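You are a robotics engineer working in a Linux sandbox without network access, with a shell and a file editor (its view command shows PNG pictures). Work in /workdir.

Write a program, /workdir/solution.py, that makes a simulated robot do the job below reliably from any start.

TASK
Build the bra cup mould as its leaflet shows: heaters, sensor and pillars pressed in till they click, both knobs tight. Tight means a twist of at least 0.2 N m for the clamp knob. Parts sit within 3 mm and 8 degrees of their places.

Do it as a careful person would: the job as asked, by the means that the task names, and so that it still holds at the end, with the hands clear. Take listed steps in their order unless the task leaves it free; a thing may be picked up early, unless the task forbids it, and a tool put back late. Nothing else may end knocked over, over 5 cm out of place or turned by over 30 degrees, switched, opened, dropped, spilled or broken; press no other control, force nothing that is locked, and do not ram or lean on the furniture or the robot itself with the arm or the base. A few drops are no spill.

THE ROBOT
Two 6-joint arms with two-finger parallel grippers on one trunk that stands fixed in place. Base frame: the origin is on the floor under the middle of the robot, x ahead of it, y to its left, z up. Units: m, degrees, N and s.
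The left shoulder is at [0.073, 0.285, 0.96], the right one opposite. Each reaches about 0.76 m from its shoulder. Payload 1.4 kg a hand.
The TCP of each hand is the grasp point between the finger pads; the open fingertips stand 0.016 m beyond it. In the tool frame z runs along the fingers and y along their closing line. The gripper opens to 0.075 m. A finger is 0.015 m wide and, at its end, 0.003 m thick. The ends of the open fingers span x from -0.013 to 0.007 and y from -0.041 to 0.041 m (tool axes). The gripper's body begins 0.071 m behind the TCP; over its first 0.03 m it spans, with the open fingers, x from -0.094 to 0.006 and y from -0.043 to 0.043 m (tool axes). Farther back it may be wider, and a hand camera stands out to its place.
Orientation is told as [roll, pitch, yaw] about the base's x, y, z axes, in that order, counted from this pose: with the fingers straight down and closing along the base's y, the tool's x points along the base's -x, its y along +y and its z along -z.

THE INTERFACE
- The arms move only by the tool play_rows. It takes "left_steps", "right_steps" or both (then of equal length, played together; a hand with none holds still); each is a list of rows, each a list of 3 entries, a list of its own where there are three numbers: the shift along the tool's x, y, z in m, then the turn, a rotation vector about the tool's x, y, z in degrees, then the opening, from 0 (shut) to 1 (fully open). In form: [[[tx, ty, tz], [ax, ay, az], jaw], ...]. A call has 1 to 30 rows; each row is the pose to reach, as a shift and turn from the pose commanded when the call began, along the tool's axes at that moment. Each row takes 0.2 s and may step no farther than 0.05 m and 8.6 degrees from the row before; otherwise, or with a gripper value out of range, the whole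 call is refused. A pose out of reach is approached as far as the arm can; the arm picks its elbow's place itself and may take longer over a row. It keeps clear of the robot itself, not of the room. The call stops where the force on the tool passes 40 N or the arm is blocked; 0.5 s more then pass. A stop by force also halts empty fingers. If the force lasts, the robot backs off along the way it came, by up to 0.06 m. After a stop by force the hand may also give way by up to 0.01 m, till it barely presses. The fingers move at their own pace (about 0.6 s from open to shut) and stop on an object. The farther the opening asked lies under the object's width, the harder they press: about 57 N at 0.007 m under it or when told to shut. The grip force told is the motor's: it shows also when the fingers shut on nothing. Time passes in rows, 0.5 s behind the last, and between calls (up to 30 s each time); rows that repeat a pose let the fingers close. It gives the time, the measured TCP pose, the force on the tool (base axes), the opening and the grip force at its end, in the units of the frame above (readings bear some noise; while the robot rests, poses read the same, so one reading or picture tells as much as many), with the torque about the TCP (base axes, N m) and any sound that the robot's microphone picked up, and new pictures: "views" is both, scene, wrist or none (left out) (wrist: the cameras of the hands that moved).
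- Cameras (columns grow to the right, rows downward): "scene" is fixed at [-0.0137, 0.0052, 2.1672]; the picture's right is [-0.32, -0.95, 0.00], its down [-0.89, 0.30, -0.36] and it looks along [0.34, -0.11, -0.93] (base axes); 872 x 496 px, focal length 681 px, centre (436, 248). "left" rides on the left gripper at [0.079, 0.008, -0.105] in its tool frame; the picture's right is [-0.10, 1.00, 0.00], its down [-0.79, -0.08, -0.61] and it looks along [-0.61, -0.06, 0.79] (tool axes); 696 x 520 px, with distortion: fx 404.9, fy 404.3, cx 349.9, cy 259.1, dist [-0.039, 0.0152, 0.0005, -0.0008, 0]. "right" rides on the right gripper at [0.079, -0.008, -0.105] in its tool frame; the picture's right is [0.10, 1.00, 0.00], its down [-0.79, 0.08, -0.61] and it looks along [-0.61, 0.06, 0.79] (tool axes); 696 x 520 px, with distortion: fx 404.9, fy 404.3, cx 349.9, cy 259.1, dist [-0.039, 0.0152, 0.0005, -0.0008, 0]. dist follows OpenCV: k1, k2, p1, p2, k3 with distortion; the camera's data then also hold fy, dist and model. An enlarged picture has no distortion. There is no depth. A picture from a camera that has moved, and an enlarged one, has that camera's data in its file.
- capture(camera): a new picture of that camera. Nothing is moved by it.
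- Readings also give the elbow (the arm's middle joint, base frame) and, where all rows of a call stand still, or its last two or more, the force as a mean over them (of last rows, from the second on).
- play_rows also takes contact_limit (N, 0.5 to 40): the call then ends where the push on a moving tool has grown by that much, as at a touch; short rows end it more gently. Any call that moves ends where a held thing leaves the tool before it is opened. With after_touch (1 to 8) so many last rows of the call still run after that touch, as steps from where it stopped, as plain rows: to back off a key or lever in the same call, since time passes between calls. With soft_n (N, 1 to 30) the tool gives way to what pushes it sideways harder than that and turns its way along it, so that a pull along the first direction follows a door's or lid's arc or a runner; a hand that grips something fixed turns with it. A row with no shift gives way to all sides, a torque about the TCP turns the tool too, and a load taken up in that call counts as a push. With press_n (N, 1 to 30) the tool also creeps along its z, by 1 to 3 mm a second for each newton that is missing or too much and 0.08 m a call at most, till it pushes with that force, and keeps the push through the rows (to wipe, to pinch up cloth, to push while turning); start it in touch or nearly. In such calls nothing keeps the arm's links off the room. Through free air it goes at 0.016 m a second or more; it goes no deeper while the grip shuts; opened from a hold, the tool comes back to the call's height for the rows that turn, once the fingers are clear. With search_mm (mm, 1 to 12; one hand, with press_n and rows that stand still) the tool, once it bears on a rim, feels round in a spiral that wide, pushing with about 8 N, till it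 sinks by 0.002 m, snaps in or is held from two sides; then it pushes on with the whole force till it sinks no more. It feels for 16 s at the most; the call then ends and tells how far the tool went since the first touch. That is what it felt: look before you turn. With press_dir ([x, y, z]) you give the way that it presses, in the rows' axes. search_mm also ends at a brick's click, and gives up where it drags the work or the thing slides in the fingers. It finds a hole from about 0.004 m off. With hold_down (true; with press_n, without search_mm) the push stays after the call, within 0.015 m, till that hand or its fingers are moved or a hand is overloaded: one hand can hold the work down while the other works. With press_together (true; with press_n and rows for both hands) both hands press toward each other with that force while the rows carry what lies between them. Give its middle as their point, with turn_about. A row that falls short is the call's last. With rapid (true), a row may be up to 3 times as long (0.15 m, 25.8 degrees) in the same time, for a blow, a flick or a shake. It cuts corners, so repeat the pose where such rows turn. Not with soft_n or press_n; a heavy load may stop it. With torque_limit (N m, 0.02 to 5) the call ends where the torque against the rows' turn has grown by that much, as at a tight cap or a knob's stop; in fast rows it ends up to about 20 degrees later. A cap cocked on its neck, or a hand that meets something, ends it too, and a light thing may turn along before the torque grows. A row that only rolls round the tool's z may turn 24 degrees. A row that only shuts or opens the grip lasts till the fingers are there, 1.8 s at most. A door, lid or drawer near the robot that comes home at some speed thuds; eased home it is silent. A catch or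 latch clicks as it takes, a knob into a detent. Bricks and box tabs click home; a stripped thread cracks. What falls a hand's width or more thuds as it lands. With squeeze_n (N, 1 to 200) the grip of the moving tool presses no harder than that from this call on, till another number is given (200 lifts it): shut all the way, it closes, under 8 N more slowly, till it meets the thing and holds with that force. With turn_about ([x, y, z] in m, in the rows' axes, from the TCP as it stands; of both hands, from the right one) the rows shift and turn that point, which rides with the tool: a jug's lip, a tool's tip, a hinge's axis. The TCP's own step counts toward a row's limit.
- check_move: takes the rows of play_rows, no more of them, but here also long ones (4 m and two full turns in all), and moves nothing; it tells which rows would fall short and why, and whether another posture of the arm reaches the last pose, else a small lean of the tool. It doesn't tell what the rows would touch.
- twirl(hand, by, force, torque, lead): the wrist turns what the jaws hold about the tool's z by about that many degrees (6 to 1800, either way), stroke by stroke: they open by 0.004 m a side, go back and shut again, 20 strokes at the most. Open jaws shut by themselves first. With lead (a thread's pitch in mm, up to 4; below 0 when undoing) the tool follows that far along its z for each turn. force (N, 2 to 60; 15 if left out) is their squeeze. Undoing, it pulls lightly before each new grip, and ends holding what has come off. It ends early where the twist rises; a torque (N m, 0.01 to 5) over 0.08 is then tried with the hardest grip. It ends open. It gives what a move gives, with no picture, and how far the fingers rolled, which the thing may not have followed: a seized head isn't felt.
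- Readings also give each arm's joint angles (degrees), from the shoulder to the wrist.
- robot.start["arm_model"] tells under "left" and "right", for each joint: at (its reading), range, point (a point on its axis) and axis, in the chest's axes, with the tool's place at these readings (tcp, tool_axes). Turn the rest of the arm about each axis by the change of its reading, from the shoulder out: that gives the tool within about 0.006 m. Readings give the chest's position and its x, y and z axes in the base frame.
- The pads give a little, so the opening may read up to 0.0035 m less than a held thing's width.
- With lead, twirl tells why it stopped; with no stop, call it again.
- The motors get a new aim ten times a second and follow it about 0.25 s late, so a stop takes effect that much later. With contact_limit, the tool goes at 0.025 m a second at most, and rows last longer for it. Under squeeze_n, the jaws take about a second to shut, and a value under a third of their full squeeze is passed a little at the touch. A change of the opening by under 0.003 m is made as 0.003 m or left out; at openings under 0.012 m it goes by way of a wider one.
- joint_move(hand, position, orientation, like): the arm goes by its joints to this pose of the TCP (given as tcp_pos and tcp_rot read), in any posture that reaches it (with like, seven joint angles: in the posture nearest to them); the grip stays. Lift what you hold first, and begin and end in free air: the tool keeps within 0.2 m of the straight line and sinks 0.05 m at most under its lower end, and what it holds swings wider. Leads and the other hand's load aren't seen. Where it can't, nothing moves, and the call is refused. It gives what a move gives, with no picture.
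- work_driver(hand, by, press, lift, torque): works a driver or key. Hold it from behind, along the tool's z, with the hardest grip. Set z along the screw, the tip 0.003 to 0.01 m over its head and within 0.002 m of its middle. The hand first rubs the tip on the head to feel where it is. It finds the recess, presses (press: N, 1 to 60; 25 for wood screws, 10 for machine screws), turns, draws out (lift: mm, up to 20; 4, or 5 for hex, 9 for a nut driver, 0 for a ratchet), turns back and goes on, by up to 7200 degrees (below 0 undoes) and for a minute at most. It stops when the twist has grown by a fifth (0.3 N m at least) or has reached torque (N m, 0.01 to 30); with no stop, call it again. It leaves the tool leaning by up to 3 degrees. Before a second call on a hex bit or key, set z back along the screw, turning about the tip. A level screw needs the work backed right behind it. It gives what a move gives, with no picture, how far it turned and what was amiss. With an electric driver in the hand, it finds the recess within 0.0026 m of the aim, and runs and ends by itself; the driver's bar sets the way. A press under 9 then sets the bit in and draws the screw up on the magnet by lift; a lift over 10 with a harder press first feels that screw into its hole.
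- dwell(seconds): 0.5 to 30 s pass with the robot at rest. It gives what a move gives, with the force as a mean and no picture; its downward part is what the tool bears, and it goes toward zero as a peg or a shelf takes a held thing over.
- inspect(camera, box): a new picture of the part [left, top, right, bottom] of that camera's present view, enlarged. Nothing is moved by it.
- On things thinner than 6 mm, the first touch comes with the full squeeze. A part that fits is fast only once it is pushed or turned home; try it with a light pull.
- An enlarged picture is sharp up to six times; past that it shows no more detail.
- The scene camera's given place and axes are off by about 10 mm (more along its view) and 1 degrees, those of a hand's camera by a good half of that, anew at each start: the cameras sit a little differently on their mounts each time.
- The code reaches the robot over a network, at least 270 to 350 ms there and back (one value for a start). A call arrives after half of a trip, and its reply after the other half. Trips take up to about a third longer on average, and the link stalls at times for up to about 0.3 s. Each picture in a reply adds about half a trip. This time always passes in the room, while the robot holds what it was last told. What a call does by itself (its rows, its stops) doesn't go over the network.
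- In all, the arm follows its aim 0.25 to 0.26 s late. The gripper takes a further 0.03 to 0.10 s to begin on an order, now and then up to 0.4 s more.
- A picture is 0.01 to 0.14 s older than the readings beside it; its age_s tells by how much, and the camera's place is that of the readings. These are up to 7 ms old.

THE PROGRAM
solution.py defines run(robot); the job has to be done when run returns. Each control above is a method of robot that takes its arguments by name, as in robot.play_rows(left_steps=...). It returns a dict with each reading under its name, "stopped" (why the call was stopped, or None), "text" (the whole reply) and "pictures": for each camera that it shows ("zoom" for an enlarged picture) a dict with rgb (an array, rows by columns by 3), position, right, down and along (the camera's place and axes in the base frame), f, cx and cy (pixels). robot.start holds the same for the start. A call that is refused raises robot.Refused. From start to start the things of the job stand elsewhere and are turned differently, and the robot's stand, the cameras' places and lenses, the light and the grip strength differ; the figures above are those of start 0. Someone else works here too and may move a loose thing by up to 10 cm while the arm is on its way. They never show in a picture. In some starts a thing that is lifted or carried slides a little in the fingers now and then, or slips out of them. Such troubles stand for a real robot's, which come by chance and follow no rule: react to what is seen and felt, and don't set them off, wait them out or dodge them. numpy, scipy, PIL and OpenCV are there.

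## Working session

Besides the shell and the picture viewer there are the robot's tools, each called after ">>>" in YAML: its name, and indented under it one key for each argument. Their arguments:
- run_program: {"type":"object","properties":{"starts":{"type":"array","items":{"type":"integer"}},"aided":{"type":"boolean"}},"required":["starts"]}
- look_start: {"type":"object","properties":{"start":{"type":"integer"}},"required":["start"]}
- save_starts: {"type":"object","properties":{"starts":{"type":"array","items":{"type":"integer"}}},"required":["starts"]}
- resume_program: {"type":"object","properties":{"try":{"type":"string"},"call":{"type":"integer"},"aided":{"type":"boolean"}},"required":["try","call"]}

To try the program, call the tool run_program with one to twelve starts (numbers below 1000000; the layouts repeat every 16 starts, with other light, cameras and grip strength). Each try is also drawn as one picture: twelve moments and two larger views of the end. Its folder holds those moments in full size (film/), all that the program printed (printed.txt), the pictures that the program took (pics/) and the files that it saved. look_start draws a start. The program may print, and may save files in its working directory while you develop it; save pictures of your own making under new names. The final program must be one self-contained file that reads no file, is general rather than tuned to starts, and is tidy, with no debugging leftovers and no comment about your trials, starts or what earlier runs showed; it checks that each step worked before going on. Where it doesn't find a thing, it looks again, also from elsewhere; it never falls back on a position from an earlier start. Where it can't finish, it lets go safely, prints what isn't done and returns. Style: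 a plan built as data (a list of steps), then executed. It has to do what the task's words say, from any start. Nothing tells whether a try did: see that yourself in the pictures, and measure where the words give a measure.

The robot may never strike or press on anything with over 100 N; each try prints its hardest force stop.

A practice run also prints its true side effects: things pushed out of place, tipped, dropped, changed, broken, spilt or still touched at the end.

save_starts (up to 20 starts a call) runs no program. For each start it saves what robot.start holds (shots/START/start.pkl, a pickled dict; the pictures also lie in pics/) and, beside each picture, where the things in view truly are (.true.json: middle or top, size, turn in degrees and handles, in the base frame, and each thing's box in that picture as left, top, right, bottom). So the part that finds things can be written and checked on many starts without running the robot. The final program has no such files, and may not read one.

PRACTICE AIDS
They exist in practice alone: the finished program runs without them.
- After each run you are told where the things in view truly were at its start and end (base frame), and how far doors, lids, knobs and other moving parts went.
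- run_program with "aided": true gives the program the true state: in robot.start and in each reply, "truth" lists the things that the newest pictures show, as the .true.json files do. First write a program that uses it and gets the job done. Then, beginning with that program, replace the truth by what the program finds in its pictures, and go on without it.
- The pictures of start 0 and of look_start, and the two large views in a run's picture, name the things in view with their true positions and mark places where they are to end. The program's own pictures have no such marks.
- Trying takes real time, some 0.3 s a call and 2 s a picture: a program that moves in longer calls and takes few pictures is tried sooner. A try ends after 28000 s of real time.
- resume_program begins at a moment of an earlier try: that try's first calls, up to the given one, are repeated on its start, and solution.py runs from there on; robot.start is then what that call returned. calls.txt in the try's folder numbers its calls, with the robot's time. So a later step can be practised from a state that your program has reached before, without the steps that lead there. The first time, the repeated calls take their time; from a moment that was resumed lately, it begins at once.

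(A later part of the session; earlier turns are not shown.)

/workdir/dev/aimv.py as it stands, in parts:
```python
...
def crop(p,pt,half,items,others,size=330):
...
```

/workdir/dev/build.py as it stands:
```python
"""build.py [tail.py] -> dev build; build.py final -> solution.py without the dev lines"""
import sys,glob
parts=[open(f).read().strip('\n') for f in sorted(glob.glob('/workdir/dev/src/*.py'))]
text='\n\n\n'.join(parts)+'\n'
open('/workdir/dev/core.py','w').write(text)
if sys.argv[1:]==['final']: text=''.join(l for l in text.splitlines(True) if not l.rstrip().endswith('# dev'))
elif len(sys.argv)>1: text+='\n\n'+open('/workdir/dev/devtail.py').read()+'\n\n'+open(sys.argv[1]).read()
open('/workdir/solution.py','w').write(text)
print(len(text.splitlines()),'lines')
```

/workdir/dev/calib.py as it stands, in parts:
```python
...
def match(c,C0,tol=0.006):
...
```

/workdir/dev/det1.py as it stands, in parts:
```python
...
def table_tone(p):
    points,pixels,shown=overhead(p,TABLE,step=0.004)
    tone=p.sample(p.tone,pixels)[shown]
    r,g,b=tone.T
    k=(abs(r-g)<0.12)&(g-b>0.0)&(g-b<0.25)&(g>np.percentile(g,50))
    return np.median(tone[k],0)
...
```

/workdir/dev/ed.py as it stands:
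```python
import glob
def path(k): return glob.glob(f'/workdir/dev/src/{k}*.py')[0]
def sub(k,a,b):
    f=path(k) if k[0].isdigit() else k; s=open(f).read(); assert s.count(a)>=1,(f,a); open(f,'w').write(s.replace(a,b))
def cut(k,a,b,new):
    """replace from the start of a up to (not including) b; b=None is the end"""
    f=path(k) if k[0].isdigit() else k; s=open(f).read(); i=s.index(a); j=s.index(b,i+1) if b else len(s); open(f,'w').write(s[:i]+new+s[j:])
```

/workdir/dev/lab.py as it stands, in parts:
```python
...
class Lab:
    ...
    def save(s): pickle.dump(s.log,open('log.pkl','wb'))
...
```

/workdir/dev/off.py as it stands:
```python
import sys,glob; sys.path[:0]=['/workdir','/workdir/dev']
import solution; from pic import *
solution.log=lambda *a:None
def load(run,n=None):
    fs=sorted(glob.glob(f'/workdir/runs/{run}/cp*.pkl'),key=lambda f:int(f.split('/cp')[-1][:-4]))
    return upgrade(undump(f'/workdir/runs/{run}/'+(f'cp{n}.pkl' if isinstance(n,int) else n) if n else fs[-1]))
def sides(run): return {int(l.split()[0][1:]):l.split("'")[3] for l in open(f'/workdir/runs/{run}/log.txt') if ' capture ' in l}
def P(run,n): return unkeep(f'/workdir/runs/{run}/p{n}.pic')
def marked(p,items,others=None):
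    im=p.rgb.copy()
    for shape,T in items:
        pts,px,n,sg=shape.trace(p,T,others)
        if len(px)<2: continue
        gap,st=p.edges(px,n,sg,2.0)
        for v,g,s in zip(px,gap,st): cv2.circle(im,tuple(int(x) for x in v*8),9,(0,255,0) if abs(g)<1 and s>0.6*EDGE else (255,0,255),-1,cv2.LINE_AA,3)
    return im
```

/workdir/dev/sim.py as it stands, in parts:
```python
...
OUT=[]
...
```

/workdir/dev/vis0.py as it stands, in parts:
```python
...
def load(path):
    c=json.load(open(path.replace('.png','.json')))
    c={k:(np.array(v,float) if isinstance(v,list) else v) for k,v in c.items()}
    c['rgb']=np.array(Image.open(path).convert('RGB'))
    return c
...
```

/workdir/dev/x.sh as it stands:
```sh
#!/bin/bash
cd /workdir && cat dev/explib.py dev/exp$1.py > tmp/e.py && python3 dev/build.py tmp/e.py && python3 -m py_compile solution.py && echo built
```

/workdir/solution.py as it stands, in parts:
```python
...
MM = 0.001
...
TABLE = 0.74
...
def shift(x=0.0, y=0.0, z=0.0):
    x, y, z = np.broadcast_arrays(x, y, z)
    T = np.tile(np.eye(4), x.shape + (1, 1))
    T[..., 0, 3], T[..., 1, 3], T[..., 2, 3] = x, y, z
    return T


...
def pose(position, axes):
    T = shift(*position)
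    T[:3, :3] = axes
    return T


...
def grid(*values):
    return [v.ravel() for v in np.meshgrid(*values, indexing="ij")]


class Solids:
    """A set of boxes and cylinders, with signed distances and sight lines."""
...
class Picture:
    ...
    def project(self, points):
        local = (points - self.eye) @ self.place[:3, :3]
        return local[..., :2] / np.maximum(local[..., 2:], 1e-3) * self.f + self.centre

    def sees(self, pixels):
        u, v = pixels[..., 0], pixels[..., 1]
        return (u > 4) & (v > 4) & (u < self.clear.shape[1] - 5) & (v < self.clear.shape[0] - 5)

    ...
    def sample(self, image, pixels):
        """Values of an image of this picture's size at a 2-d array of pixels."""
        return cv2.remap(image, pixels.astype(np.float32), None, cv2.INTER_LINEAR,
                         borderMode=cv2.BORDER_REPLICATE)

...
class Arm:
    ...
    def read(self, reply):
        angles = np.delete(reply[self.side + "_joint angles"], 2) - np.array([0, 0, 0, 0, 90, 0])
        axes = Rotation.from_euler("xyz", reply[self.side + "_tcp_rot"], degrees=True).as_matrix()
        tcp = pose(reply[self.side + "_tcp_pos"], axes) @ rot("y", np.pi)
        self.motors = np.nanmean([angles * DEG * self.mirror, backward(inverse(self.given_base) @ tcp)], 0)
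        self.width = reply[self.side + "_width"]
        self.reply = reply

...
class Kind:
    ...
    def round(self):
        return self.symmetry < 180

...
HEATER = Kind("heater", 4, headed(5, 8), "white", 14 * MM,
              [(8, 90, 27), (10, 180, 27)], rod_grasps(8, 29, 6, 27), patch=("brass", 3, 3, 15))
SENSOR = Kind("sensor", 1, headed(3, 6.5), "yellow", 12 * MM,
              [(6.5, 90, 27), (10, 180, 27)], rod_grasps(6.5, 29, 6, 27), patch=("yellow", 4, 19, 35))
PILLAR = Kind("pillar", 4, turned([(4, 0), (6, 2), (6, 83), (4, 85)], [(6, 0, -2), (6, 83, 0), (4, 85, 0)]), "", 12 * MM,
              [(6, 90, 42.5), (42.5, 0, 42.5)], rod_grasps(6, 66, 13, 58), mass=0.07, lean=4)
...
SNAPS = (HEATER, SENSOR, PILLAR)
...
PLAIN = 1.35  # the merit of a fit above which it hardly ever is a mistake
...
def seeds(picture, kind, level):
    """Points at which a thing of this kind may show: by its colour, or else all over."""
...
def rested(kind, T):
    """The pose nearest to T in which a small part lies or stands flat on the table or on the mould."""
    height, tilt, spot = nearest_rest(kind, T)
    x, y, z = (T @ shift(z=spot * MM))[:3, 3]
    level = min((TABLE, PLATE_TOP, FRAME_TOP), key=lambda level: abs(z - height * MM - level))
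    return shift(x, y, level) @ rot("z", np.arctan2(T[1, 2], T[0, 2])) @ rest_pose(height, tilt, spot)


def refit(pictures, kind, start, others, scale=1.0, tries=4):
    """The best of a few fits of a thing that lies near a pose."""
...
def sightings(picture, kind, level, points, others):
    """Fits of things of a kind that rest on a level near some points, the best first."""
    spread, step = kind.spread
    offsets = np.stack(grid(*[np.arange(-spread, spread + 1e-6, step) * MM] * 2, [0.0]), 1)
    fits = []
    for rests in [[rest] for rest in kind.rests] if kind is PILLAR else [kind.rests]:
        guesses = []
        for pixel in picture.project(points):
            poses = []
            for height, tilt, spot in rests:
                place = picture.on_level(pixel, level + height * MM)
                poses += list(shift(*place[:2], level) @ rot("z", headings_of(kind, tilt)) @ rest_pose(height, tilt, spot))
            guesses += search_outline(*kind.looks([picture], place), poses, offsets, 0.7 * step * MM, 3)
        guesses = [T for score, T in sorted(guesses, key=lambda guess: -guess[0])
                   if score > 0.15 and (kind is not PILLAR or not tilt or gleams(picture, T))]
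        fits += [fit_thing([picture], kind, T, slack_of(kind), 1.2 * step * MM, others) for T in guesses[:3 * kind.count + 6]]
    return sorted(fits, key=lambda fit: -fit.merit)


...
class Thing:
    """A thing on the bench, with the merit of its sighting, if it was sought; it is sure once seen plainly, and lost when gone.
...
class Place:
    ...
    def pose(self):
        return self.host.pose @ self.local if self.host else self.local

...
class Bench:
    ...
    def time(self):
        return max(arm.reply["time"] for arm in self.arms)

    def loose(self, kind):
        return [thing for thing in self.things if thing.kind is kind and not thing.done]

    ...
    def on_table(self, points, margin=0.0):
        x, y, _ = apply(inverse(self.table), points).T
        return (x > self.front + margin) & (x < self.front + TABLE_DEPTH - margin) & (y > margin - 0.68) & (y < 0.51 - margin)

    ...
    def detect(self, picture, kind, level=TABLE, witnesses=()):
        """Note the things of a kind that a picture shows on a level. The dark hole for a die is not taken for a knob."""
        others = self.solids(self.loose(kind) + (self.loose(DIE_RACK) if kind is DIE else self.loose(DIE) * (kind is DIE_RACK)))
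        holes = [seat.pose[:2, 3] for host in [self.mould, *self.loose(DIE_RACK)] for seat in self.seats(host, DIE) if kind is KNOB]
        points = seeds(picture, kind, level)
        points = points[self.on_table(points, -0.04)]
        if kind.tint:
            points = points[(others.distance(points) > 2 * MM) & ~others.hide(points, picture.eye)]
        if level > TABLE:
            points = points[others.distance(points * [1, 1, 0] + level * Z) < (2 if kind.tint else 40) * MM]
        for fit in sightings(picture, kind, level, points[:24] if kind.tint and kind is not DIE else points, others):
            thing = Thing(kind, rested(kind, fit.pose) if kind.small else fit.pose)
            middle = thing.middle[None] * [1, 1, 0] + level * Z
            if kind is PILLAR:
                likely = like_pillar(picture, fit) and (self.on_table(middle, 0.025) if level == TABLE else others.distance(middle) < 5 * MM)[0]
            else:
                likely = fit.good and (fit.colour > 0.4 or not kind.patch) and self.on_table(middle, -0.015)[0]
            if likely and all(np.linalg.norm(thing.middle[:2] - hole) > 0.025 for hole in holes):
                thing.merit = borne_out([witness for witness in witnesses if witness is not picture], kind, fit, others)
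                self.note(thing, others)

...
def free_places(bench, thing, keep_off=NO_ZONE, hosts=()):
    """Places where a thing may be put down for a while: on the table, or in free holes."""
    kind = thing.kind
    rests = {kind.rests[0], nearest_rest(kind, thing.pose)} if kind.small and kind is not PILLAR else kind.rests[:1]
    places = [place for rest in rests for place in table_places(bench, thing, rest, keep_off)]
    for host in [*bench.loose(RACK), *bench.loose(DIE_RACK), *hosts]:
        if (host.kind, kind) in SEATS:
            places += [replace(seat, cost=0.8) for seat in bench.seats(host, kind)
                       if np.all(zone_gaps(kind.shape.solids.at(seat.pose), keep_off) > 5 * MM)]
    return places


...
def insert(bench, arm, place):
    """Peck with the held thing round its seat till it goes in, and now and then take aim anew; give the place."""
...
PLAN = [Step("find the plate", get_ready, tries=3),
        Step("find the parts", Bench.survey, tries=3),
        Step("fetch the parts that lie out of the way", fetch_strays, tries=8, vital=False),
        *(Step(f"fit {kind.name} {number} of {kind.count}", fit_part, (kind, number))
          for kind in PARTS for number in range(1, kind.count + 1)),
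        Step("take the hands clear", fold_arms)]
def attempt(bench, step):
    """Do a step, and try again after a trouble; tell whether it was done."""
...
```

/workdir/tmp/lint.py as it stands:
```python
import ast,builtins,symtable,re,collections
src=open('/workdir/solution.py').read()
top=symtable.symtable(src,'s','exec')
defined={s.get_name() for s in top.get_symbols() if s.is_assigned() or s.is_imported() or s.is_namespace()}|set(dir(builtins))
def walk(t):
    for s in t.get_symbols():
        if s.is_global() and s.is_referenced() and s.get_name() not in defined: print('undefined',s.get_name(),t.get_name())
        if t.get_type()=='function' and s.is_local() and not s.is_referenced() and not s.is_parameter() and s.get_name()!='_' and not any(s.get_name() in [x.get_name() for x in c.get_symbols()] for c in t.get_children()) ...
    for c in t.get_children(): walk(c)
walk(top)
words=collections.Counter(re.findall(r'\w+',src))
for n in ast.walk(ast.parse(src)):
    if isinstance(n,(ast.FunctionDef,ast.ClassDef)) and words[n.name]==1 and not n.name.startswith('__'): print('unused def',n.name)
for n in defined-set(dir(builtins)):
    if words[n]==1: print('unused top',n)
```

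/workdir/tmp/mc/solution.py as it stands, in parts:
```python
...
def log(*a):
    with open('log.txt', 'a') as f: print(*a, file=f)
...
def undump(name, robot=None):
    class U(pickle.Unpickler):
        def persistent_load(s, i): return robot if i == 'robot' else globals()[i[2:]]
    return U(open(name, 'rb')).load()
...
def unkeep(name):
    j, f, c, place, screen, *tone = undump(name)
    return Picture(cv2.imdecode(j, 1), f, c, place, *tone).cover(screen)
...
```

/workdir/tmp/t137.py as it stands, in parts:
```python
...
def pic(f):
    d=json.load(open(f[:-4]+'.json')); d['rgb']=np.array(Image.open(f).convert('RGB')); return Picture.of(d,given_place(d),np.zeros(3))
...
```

View /workdir/tmp/v.png

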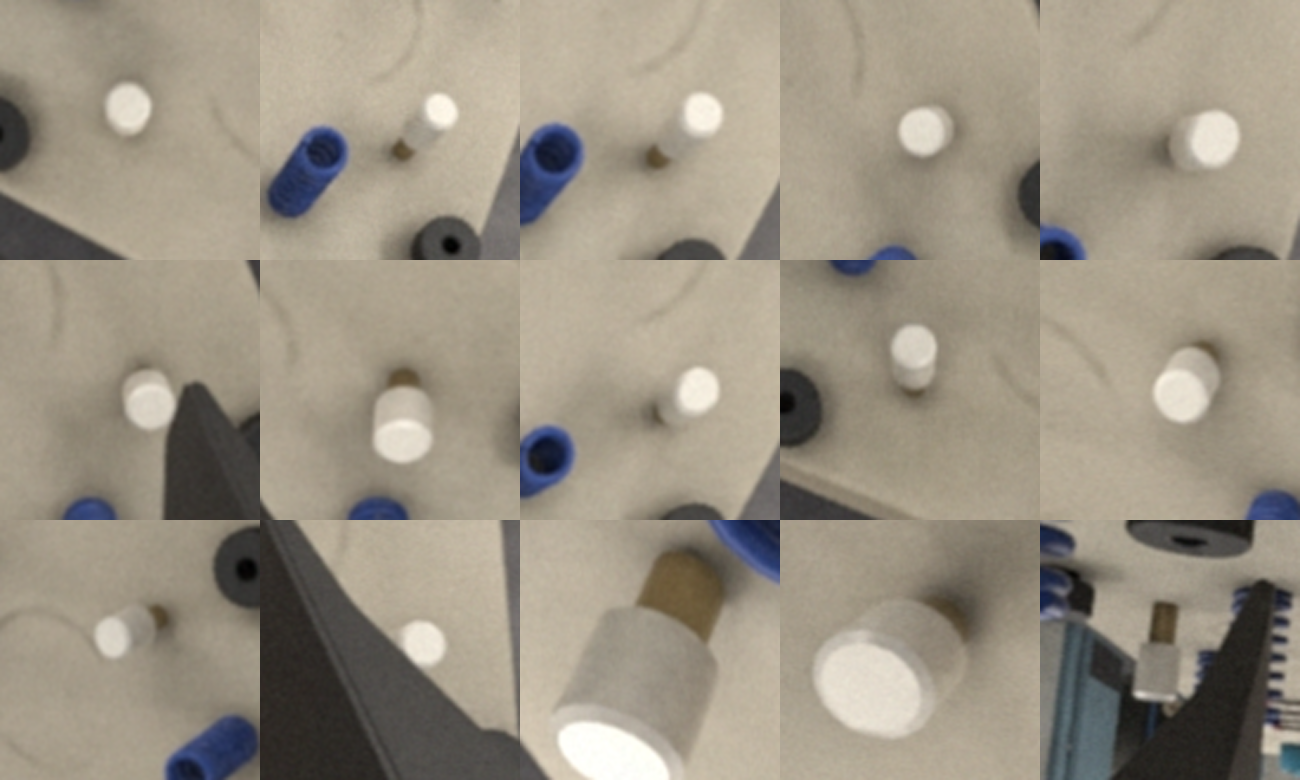

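```bash
cd /workdir; grep -n "rests\|nearest_rest\|SNAPS =" dev/src/*.py | cut -c1-210
cat > tmp/e57.py <<'E'
import sys; sys.path.insert(0,'/workdir/dev')
from ed import *
sub('40','[(8, 90, 27), (10, 180, 27)]','[(8, 90, 27), (10, 180, 27), (27, 0, 27)]')
sub('40','[(6.5, 90, 27), (10, 180, 27)]','[(6.5, 90, 27), (10, 180, 27), (27, 0, 27)]')
sub('45','''    for rests in [[rest] for rest in kind.rests] if kind is PILLAR else [kind.rests]:
''','''    # A pin seldom stands on its foot, so that is sought apart from its other rests, and a headed one on the table only.
    groups = [kind.rests[:-1], kind.rests[-1:]][:1 + (kind is PILLAR or level == TABLE)] if kind in SNAPS else [kind.rests]
    for rests in groups:
''')
sub('70','''if kind.small and kind is not PILLAR else kind.rests[:1]''','''if kind.small and (kind not in SNAPS or thing.pose[2, 2] < 0) else kind.rests[:1]''')
E
python3 tmp/e57.py; python3 dev/build.py final; cp solution.py dev/final_056.py; cp dev/final_055.py solution.py
timeout 100 python3 tmp/t137.py dev/final_056.py
cat > tmp/t128.py <<'E'
import sys,glob,json
import numpy as np, cv2
from PIL import Image
tiles=[]
P0=np.array([0.68,-0.64,0.748])
for f in sorted(glob.glob('/workdir/runs/055_start128/pics/*_right.png'),key=lambda f:int(f.split('/')[-1].split('_')[0])):
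    d=json.load(open(f[:-4]+'.json')); R=np.array([d['right'],d['down'],d['along']])
    pr=lambda P:(R@(P-d['position']))
    l=pr(P0)
    if l[2]<0.05 or abs(l[0]/l[2])>0.8 or abs(l[1]/l[2])>0.6 or np.linalg.norm(l)>0.6: continue
    im=np.array(Image.open(f).convert('RGB'))
    for P,c in (((0.678,-0.613,0.748),(255,0,0)),((0.684,-0.686,0.748),(0,160,0))):
        l=pr(np.array(P)); cv2.circle(im,(int(d['cx']+d['f']*l[0]/l[2]),int(d['cy']+d['f']*l[1]/l[2])),34,c,2)
    cv2.putText(im,f.split('/')[-1][:3],(10,40),0,1.3,(255,255,0),3); tiles.append(cv2.resize(im,(400,299)))
    if len(tiles)==9: break
while len(tiles)%3: tiles.append(tiles[0]*0)
Image.fromarray(np.vstack([np.hstack(tiles[k:k+3]) for k in range(0,len(tiles),3)])).save('/workdir/tmp/v2.png')
E
python3 tmp/t128.py; ls dev/*.py
```

```text
dev/src/40_models.py:78:    tint names its colour and size is how wide that shows. rests tell its poses on a level surface, and
dev/src/40_models.py:88:    rests: list
dev/src/40_models.py:106:        return self.rests[0][2] * MM
dev/src/40_models.py:179:SNAPS = (HEATER, SENSOR, PILLAR)
dev/src/45_finding.py:84:    points, pixels, shown = overhead(picture, level + kind.rests[0][0] * MM, step)
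dev/src/45_finding.py:107:def nearest_rest(kind, T):
dev/src/45_finding.py:108:    return min(kind.rests, key=lambda rest: abs(np.cos(rest[1] * DEG) - T[2, 2]))
dev/src/45_finding.py:113:    height, tilt, spot = nearest_rest(kind, T)
dev/src/45_finding.py:145:    """The headings to try for a thing that rests with a tilt."""
dev/src/45_finding.py:154:    for rests in [[rest] for rest in kind.rests] if kind is PILLAR else [kind.rests]:
dev/src/45_finding.py:158:            for height, tilt, spot in rests:
dev/src/60_bench.py:372:            poses = flat(host.pose, TABLE + host.kind.rests[0][0] * MM) @ rot("z", np.arange(-turn, turn + 1, 3) * DEG)
dev/src/70_planning.py:48:    rests = {kind.rests[0], nearest_rest(kind, thing.pose)} if kind.small and kind is not PILLAR else kind.rests[:1]
dev/src/70_planning.py:49:    places = [place for rest in rests for place in table_places(bench, thing, rest, keep_off)]
dev/src/80_handling.py:321:    """Put the held thing down somewhere safe: as it rests, or else just as it is held."""
2830 lines
1125_right.png dist 0.38 elev 82 seeds 44 1 [(1, 0.89, 26, nan, True, 1.8), (-1, 0.0, 48, 0.0, False, 0.0), (0, 0.0, 65, 0.0, False, 0.0), (0, 0.0, 64, 0.0, False, 0.0)]
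1109_right.png dist 0.46 elev 54 seeds 46 2 [(1, 0.83, 47, nan, True, 1.79), (0, 0.0, 48, 0.0, False, 0.0), (0, 0.0, 58, 0.0, False, 0.0), (0, 0.0, 49, 0.0, False, 0.0)]
1093_right.png dist 0.42 elev 57 seeds 45 2 [(1, 0.64, 51, nan, True, 1.11), (0, 0.24, 65, 0.52, False, 0.17), (-1, 0.0, 72, 0.0, False, 0.0), (0, 0.0, 60, 0.0, False, 0.0)]
1066_right.png dist 0.36 elev 79 seeds 40 2 [(1, 0.97, 28, nan, True, 2.16), (-1, 0.0, 49, 0.0, False, 0.0), (0, 0.0, 61, 0.0, False, 0.0), (0, 0.0, 54, 0.0, False, 0.0)]
971_right.png dist 0.33 elev 74 seeds 44 2 [(1, 0.28, 53, nan, False, 0.21), (-1, 0.0, 78, 0.0, False, 0.0), (0, 0.0, 72, 0.0, False, 0.0), (0, 0.0, 67, 0.0, False, 0.0)]
903_right.png dist 0.34 elev 74 seeds 31 1 [(1, 0.8, 35, nan, True, 1.54), (-1, 0.0, 48, 0.0, False, 0.0), (0, 0.0, 58, 0.0, False, 0.0), (0, 0.0, 59, 0.0, False, 0.0)]
806_right.png dist 0.34 elev 57 seeds 32 1 [(1, 0.79, 61, nan, True, 1.73), (0, 0.36, 79, 0.52, False, 0.38), (-1, 0.0, 83, 0.0, False, 0.0), (0, 0.0, 69, 0.0, False, 0.0)]
796_right.png dist 0.43 elev 70 seeds 54 2 [(1, 0.28, 45, nan, False, 0.2), (-1, 0.0, 71, 0.0, False, 0.0), (0, 0.0, 65, 0.11, False, 0.0), (0, 0.0, 63, 0.0, False, 0.0)]
771_right.png dist 0.4 elev 67 seeds 45 1 [(1, 0.9, 48, nan, True, 2.12), (-1, 0.0, 71, 0.0, False, 0.0), (0, 0.0, 57, 0.0, False, 0.0), (0, 0.0, 52, 0.0, False, 0.0)]
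735_right.png dist 0.33 elev 67 seeds 41 1 [(1, 0.95, 57, nan, True, 2.49), (-1, 0.0, 82, 0.0, False, 0.0), (0, 0.0, 66, 0.0, False, 0.0), (0, 0.0, 82, 0.09, False, 0.0)]
653_right.png dist 0.39 elev 56 seeds 39 1 [(1, 0.76, 50, nan, True, 1.55), (0, 0.32, 65, 0.5, False, 0.28), (-1, 0.0, 65, 0.0, False, 0.0), (0, 0.0, 61, 0.0, False, 0.0)]
625_right.png dist 0.38 elev 68 seeds 23 1 [(1, 0.24, 49, nan, False, 0.15), (0, 0.21, 56, 1.0, False, 0.12), (0, 0.21, 58, 1.0, False, 0.12), (-1, 0.0, 73, 0.11, False, 0.0)]
570_right.png dist 0.17 elev 43 seeds 11 1 [(0, 0.29, 102, nan, False, 0.26), (0, 0.0, 145, 0.0, False, 0.0), (0, 0.0, 163, 0.0, False, 0.0), (1, 0.0, 129, 0.0, False, 0.0)]
568_right.png dist 0.19 elev 66 seeds 16 3 [(0, 0.3, 81, nan, False, 0.27), (1, 0.28, 102, nan, False, 0.25), (0, 0.0, 149, 0.25, False, 0.0), (0, 0.0, 138, 0.0, False, 0.0)]
502_right.png dist 0.37 elev 9 seeds 9 0 []
dev/aims.py
dev/aimv.py
dev/build.py
dev/calib.py
dev/core.py
dev/crop.py
dev/data.py
dev/det1.py
dev/det2.py
dev/det3.py
dev/det4.py
dev/det5.py
dev/devtail.py
dev/dims.py
dev/dry.py
dev/ed.py
dev/exp1.py
dev/exp10.py
dev/exp11.py
dev/exp12.py
dev/exp13.py
dev/exp14.py
dev/exp15.py
dev/exp16.py
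dev/exp17.py
dev/exp18.py
dev/exp19.py
dev/exp2.py
dev/exp20.py
dev/exp21.py
dev/exp22.py
dev/exp23.py
dev/exp3.py
dev/exp4.py
dev/exp5.py
dev/exp6.py
dev/exp7.py
dev/exp8.py
dev/exp9.py
dev/exp_survey.py
dev/explib.py
dev/feas.py
dev/final_054.py
dev/final_055.py
dev/final_056.py
dev/gone.py
dev/held.py
dev/heldev.py
dev/hostfail.py
dev/hov.py
dev/kin.py
dev/lab.py
dev/layouts.py
dev/mc.py
dev/mont.py
dev/off.py
dev/ov.py
dev/pic.py
dev/pk.py
dev/pk2.py
dev/seatev.py
dev/seg.py
dev/sim.py
dev/sum.py
dev/top.py
dev/tr.py
dev/truth.py
dev/v.py
dev/vis0.py
dev/vs.py
dev/world.py
```

View /workdir/tmp/v2.png

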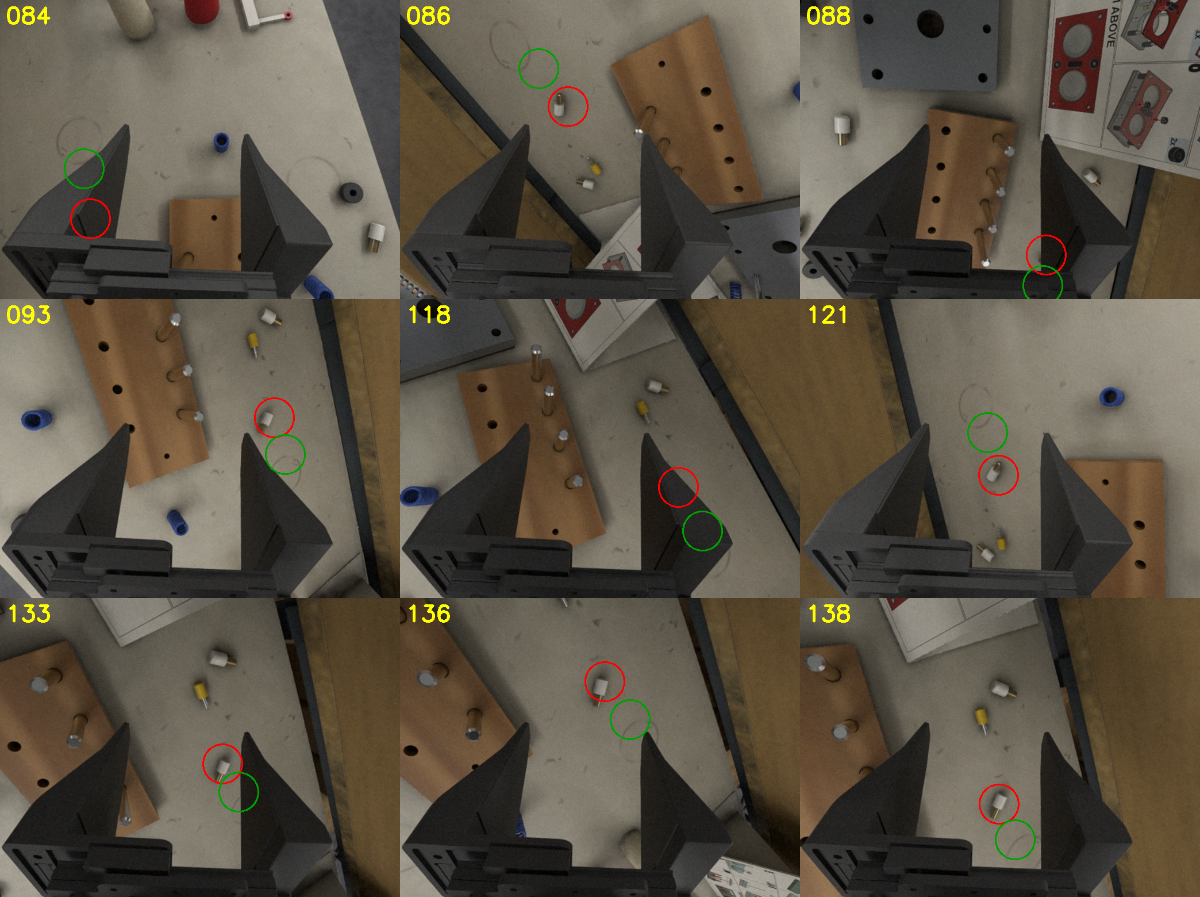

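```bash
cd /workdir; python3 - <<'E'
import sys; sys.path.insert(0,'/workdir/dev')
from ed import *
sub('60','''                likely = fit.good and (fit.colour > 0.4 or not kind.patch) and self.on_table(middle, -0.015)[0]
''','''                # An upright heater hides its patch; in a search, where all finds get a close look, its outline will do.
                upright = kind is HEATER and fit.pose[2, 2] > 0.9 and fit.merit > PLAIN and not witnesses
                likely = fit.good and (fit.colour > 0.4 or not kind.patch or upright) and self.on_table(middle, -0.015)[0]
''')
E
python3 dev/build.py final; cp solution.py dev/final_056.py; dev/x.sh 20 >/dev/null
cat > tmp/reg.py <<'E'
import sys; sys.path[:0]=['/workdir/dev']
from off import *
import re,os
n=0;bad=0;worst=0;ghosts=0;t0=time.time()
for run in sys.argv[1:]:
    last=None; todo=[]
    for l in open(f'/workdir/runs/{run}/log.txt',errors='ignore'):
        if ' capture ' in l: last=int(l.split()[0][1:])
        m=re.match(r'recheck (heater|sensor)',l)
        if m: todo.append((last,HEATER if m[1]=='heater' else SENSOR))
    for k,kind in todo:
        f=f'/workdir/runs/{run}/p{k}.pic'
        if not os.path.exists(f) or time.time()-t0>150: continue
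        p=unkeep(f); fits=sightings(p,kind,TABLE,seeds(p,kind,TABLE)[:6],Solids()) if len(seeds(p,kind,TABLE)) else []
        seen=[]
        for ft in [x for x in fits if x.good and x.pose[2,2]<0.5 and not x.colour<=0.4]:
            mid=Thing(kind,ft.pose).middle
            if any(np.linalg.norm(mid-s)<.015 for s in seen): continue
            seen.append(mid); n+=1
            ups=[refit([p],kind,g.pose,Solids(),tries=1) for g in sightings(p,kind,TABLE,mid[None],Solids())[:3] if g.pose[2,2]>0.5]
            r=max([u.merit/ft.merit for u in ups],default=0); worst=max(worst,r); bad+=r>1.15
            if r>0.8: print(run,k,kind.name,round(r,2),(mid/MM).round(),round(ft.merit,2))
print('lying parts',n,'upright would win',bad,'worst ratio',round(worst,2))
E
cat > tmp/near.py <<'E'
exec(open('/workdir/tmp/t137.py').read().split('rows=[]')[0])
for k in (568,570):
    p=pic(f'/workdir/runs/055_start137/pics/{k}_right.png')
    g=P0+np.stack(grid(np.arange(-.1,.1,.01),np.arange(-.1,.1,.01),[-.015]),1); px=p.project(g); p.table_tone[:]=np.median(p.sample(p.tone,px[p.sees(px)][None])[0],0)
    pts=P0+np.stack(grid(np.arange(-.016,.017,.008),np.arange(-.016,.017,.008),[.012]),1)
    fits=[refit([p],HEATER,x.pose,Solids(),2.0) for x in sightings(p,HEATER,TABLE,pts,Solids()) if x.pose[2,2]>.5]
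    print(k,[(round(float(x.support),2),x.count,round(float(x.colour),2),(x.pose[:3,3]/MM).round().tolist()) for x in sorted(fits,key=lambda x:-x.merit)[:2]])
E
(timeout 200 python3 tmp/reg.py 053_start103 053_start104 053_start105 053_start106 053_start108 > tmp/a1.txt 2>&1 & timeout 200 python3 tmp/reg.py 053_start110 053_start111 053_start113 053_start114 053_start115 > tmp/a2.txt 2>&1; wait); cat tmp/a1.txt tmp/a2.txt; cp dev/final_055.py solution.py; timeout 60 python3 tmp/near.py dev/final_056.py
sed -i 's/    d=json.load(open(f\[:-4\]+.\.json.)); R=/    if int(f.split("\/")[-1].split("_")[0])<138: continue\n&/' tmp/t128.py; python3 tmp/t128.py
```

```text
2832 lines
lying parts 91 upright would win 0 worst ratio 0.45
lying parts 95 upright would win 0 worst ratio 0.47
568 [(0.56, 105, nan, [410.0, -545.0, 743.0]), (0.53, 106, nan, [410.0, -545.0, 742.0])]
570 [(0.65, 140, 1.0, [411.0, -544.0, 741.0]), (0.64, 141, 1.0, [410.0, -544.0, 741.0])]
```

View /workdir/tmp/v2.png

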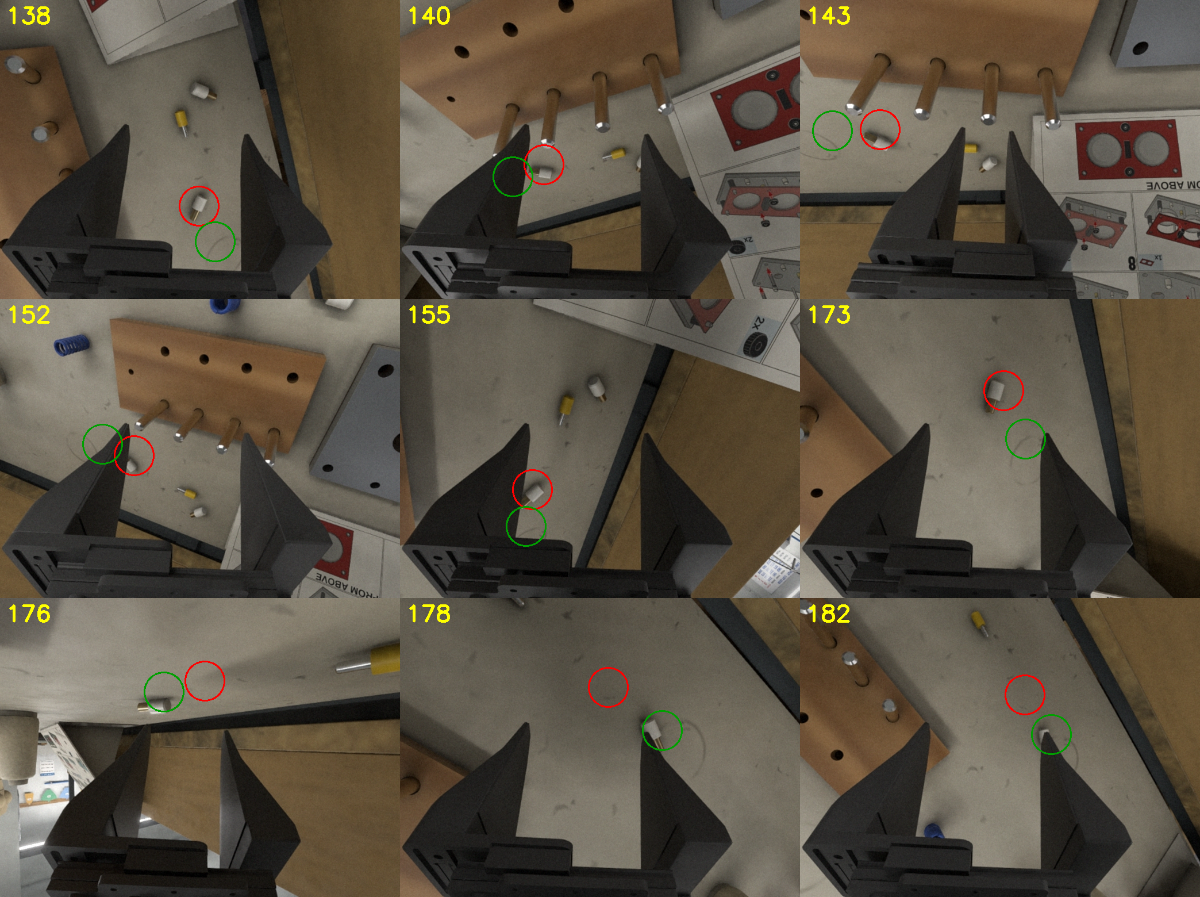

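```bash
cd /workdir; dev/x.sh 20 >/dev/null
cat > tmp/up.py <<'E'
import sys; sys.path[:0]=['/workdir/dev']
import sim
from sim import *
B=undump('/workdir/runs/053_start105/cp232.pkl'); B.name=0
h=B.loose(HEATER)[-1]; h.host=None; h.pose=rested(HEATER,shift(.408,-.560,TABLE)); print('upright',h.pose[2,2],h.level,len(B.loose(HEATER)))
print('table stops upright:',sum(p.pose[2,2]>.5 for p in free_places(B,h) if not p.host))
ok=all(S.attempt(B,replace(s,tries=3)) for s in PLAN[3:]); print(ok,' '.join(OUT))
E
cat > tmp/det.py <<'E'
import sys; sys.path[:0]=['/workdir/dev']
from off import *
import os,re
for run in sys.argv[1:]:
    cps=sorted(int(f.split('/cp')[-1][:-4]) for f in glob.glob(f'/workdir/runs/{run}/cp*.pkl'))
    ps=[p for p in sorted(int(f.split('/p')[-1][:-4]) for f in glob.glob(f'/workdir/runs/{run}/p*.pic')) if cps[0]<p<=cps[1]][:9]
    B=load(run,cps[1]); was=[t.middle for t in B.loose(HEATER)]; B.things=[t for t in B.things if t.kind is not HEATER]
    for k in ps: B.detect(P(run,k),HEATER)
    print(run,len(ps),[('UP' if t.pose[2,2]>.5 else 'lies',round(min(np.linalg.norm(t.middle-w) for w in was)/MM),round(float(t.merit),1)) for t in B.loose(HEATER)],flush=True)
E
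(timeout 200 python3 tmp/up.py > tmp/a1.txt 2>&1 & timeout 200 python3 tmp/det.py 053_start103 053_start105 053_start108 053_start111 053_start113 053_start115 > tmp/a2.txt 2>&1; wait); cat tmp/a1.txt tmp/a2.txt; cp dev/final_055.py solution.py
python3 - <<'E'
from PIL import Image,ImageDraw
W=Image.new('RGB',(1500,3*300))
for k,s in enumerate((122,123,124,125,126,127,129,130)):
    im=Image.open(f'/workdir/runs/055_start{s}/film.png').crop((0,610,640,990)).resize((500,297)); ImageDraw.Draw(im).text((4,14),str(s),fill=(0,255,0))
    W.paste(im,(500*(k%3),300*(k//3)))
W.save('/workdir/tmp/v.png')
E
```

```text
upright 1.0 0.74 2
table stops upright: 0
True her>P her>t(13) her>P(7) ser>t ser>P(6) pir>P pir>P pir>P pir>P(6) dir>P dir>P spr>P(7) spr>P spr>P spR>t spr>P frl>t frr>P knr>P [12] knr>P [20]
053_start103 9 [('lies', 0, 1.7), ('lies', 2, 1.4), ('lies', 3, 1.8), ('lies', 4, 1.3)]
053_start105 9 [('lies', 0, 2.0), ('lies', 0, 2.5)]
053_start108 9 [('lies', 2, 1.2), ('lies', 2, 1.2), ('lies', 1, 1.3)]
053_start111 9 [('lies', 4, 1.4), ('lies', 0, 2.5), ('lies', 0, 1.2), ('lies', 3, 0.9)]
053_start113 9 [('lies', 0, 1.6), ('lies', 0, 2.2), ('lies', 2, 0.9), ('lies', 1, 1.5)]
053_start115 9 [('lies', 2, 1.5), ('lies', 1, 1.6), ('lies', 3, 1.6), ('lies', 0, 1.5)]
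```

View /workdir/tmp/v.png

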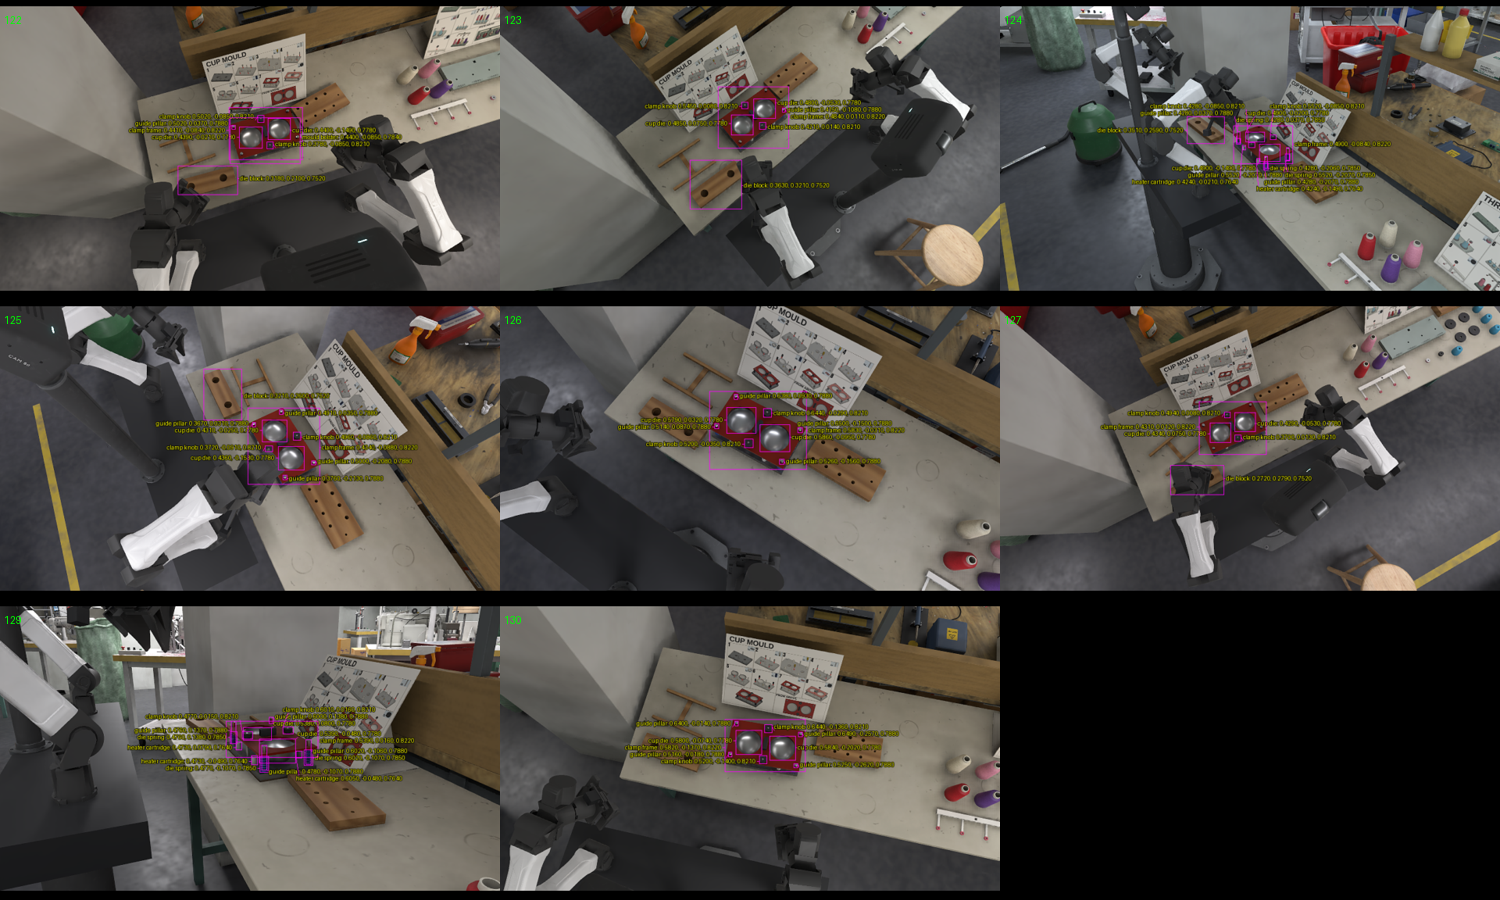

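```bash
cd /workdir; python3 dev/build.py final; python3 -m py_compile solution.py && echo compiles; python3 tmp/lint.py | grep -v "unused local"; diff dev/final_055.py solution.py; grep -n "# dev\|open(\|pickle\|truth\|import os\|log(\"" solution.py; python3 -c "
import solution as S; print(len(S.PLAN),'steps', S.run.__name__)"; cmp solution.py dev/final_056.py
```

```text
2832 lines
compiles
915c915
<               [(8, 90, 27), (10, 180, 27)], rod_grasps(8, 29, 6, 27), patch=("brass", 3, 3, 15))
---
>               [(8, 90, 27), (10, 180, 27), (27, 0, 27)], rod_grasps(8, 29, 6, 27), patch=("brass", 3, 3, 15))
917c917
<               [(6.5, 90, 27), (10, 180, 27)], rod_grasps(6.5, 29, 6, 27), patch=("yellow", 4, 19, 35))
---
>               [(6.5, 90, 27), (10, 180, 27), (27, 0, 27)], rod_grasps(6.5, 29, 6, 27), patch=("yellow", 4, 19, 35))
1119c1119,1121
<     for rests in [[rest] for rest in kind.rests] if kind is PILLAR else [kind.rests]:
---
>     # A pin seldom stands on its foot, so that is sought apart from its other rests, and a headed one on the table only.
>     groups = [kind.rests[:-1], kind.rests[-1:]][:1 + (kind is PILLAR or level == TABLE)] if kind in SNAPS else [kind.rests]
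>     for rests in groups:
1693c1695,1697
<                 likely = fit.good and (fit.colour > 0.4 or not kind.patch) and self.on_table(middle, -0.015)[0]
---
>                 # An upright heater hides its patch; in a search, where all finds get a close look, its outline will do.
>                 upright = kind is HEATER and fit.pose[2, 2] > 0.9 and fit.merit > PLAIN and not witnesses
>                 likely = fit.good and (fit.colour > 0.4 or not kind.patch or upright) and self.on_table(middle, -0.015)[0]
1862c1866
<     rests = {kind.rests[0], nearest_rest(kind, thing.pose)} if kind.small and kind is not PILLAR else kind.rests[:1]
---
>     rests = {kind.rests[0], nearest_rest(kind, thing.pose)} if kind.small and (kind not in SNAPS or thing.pose[2, 2] < 0) else kind.rests[:1]
22 steps run
```

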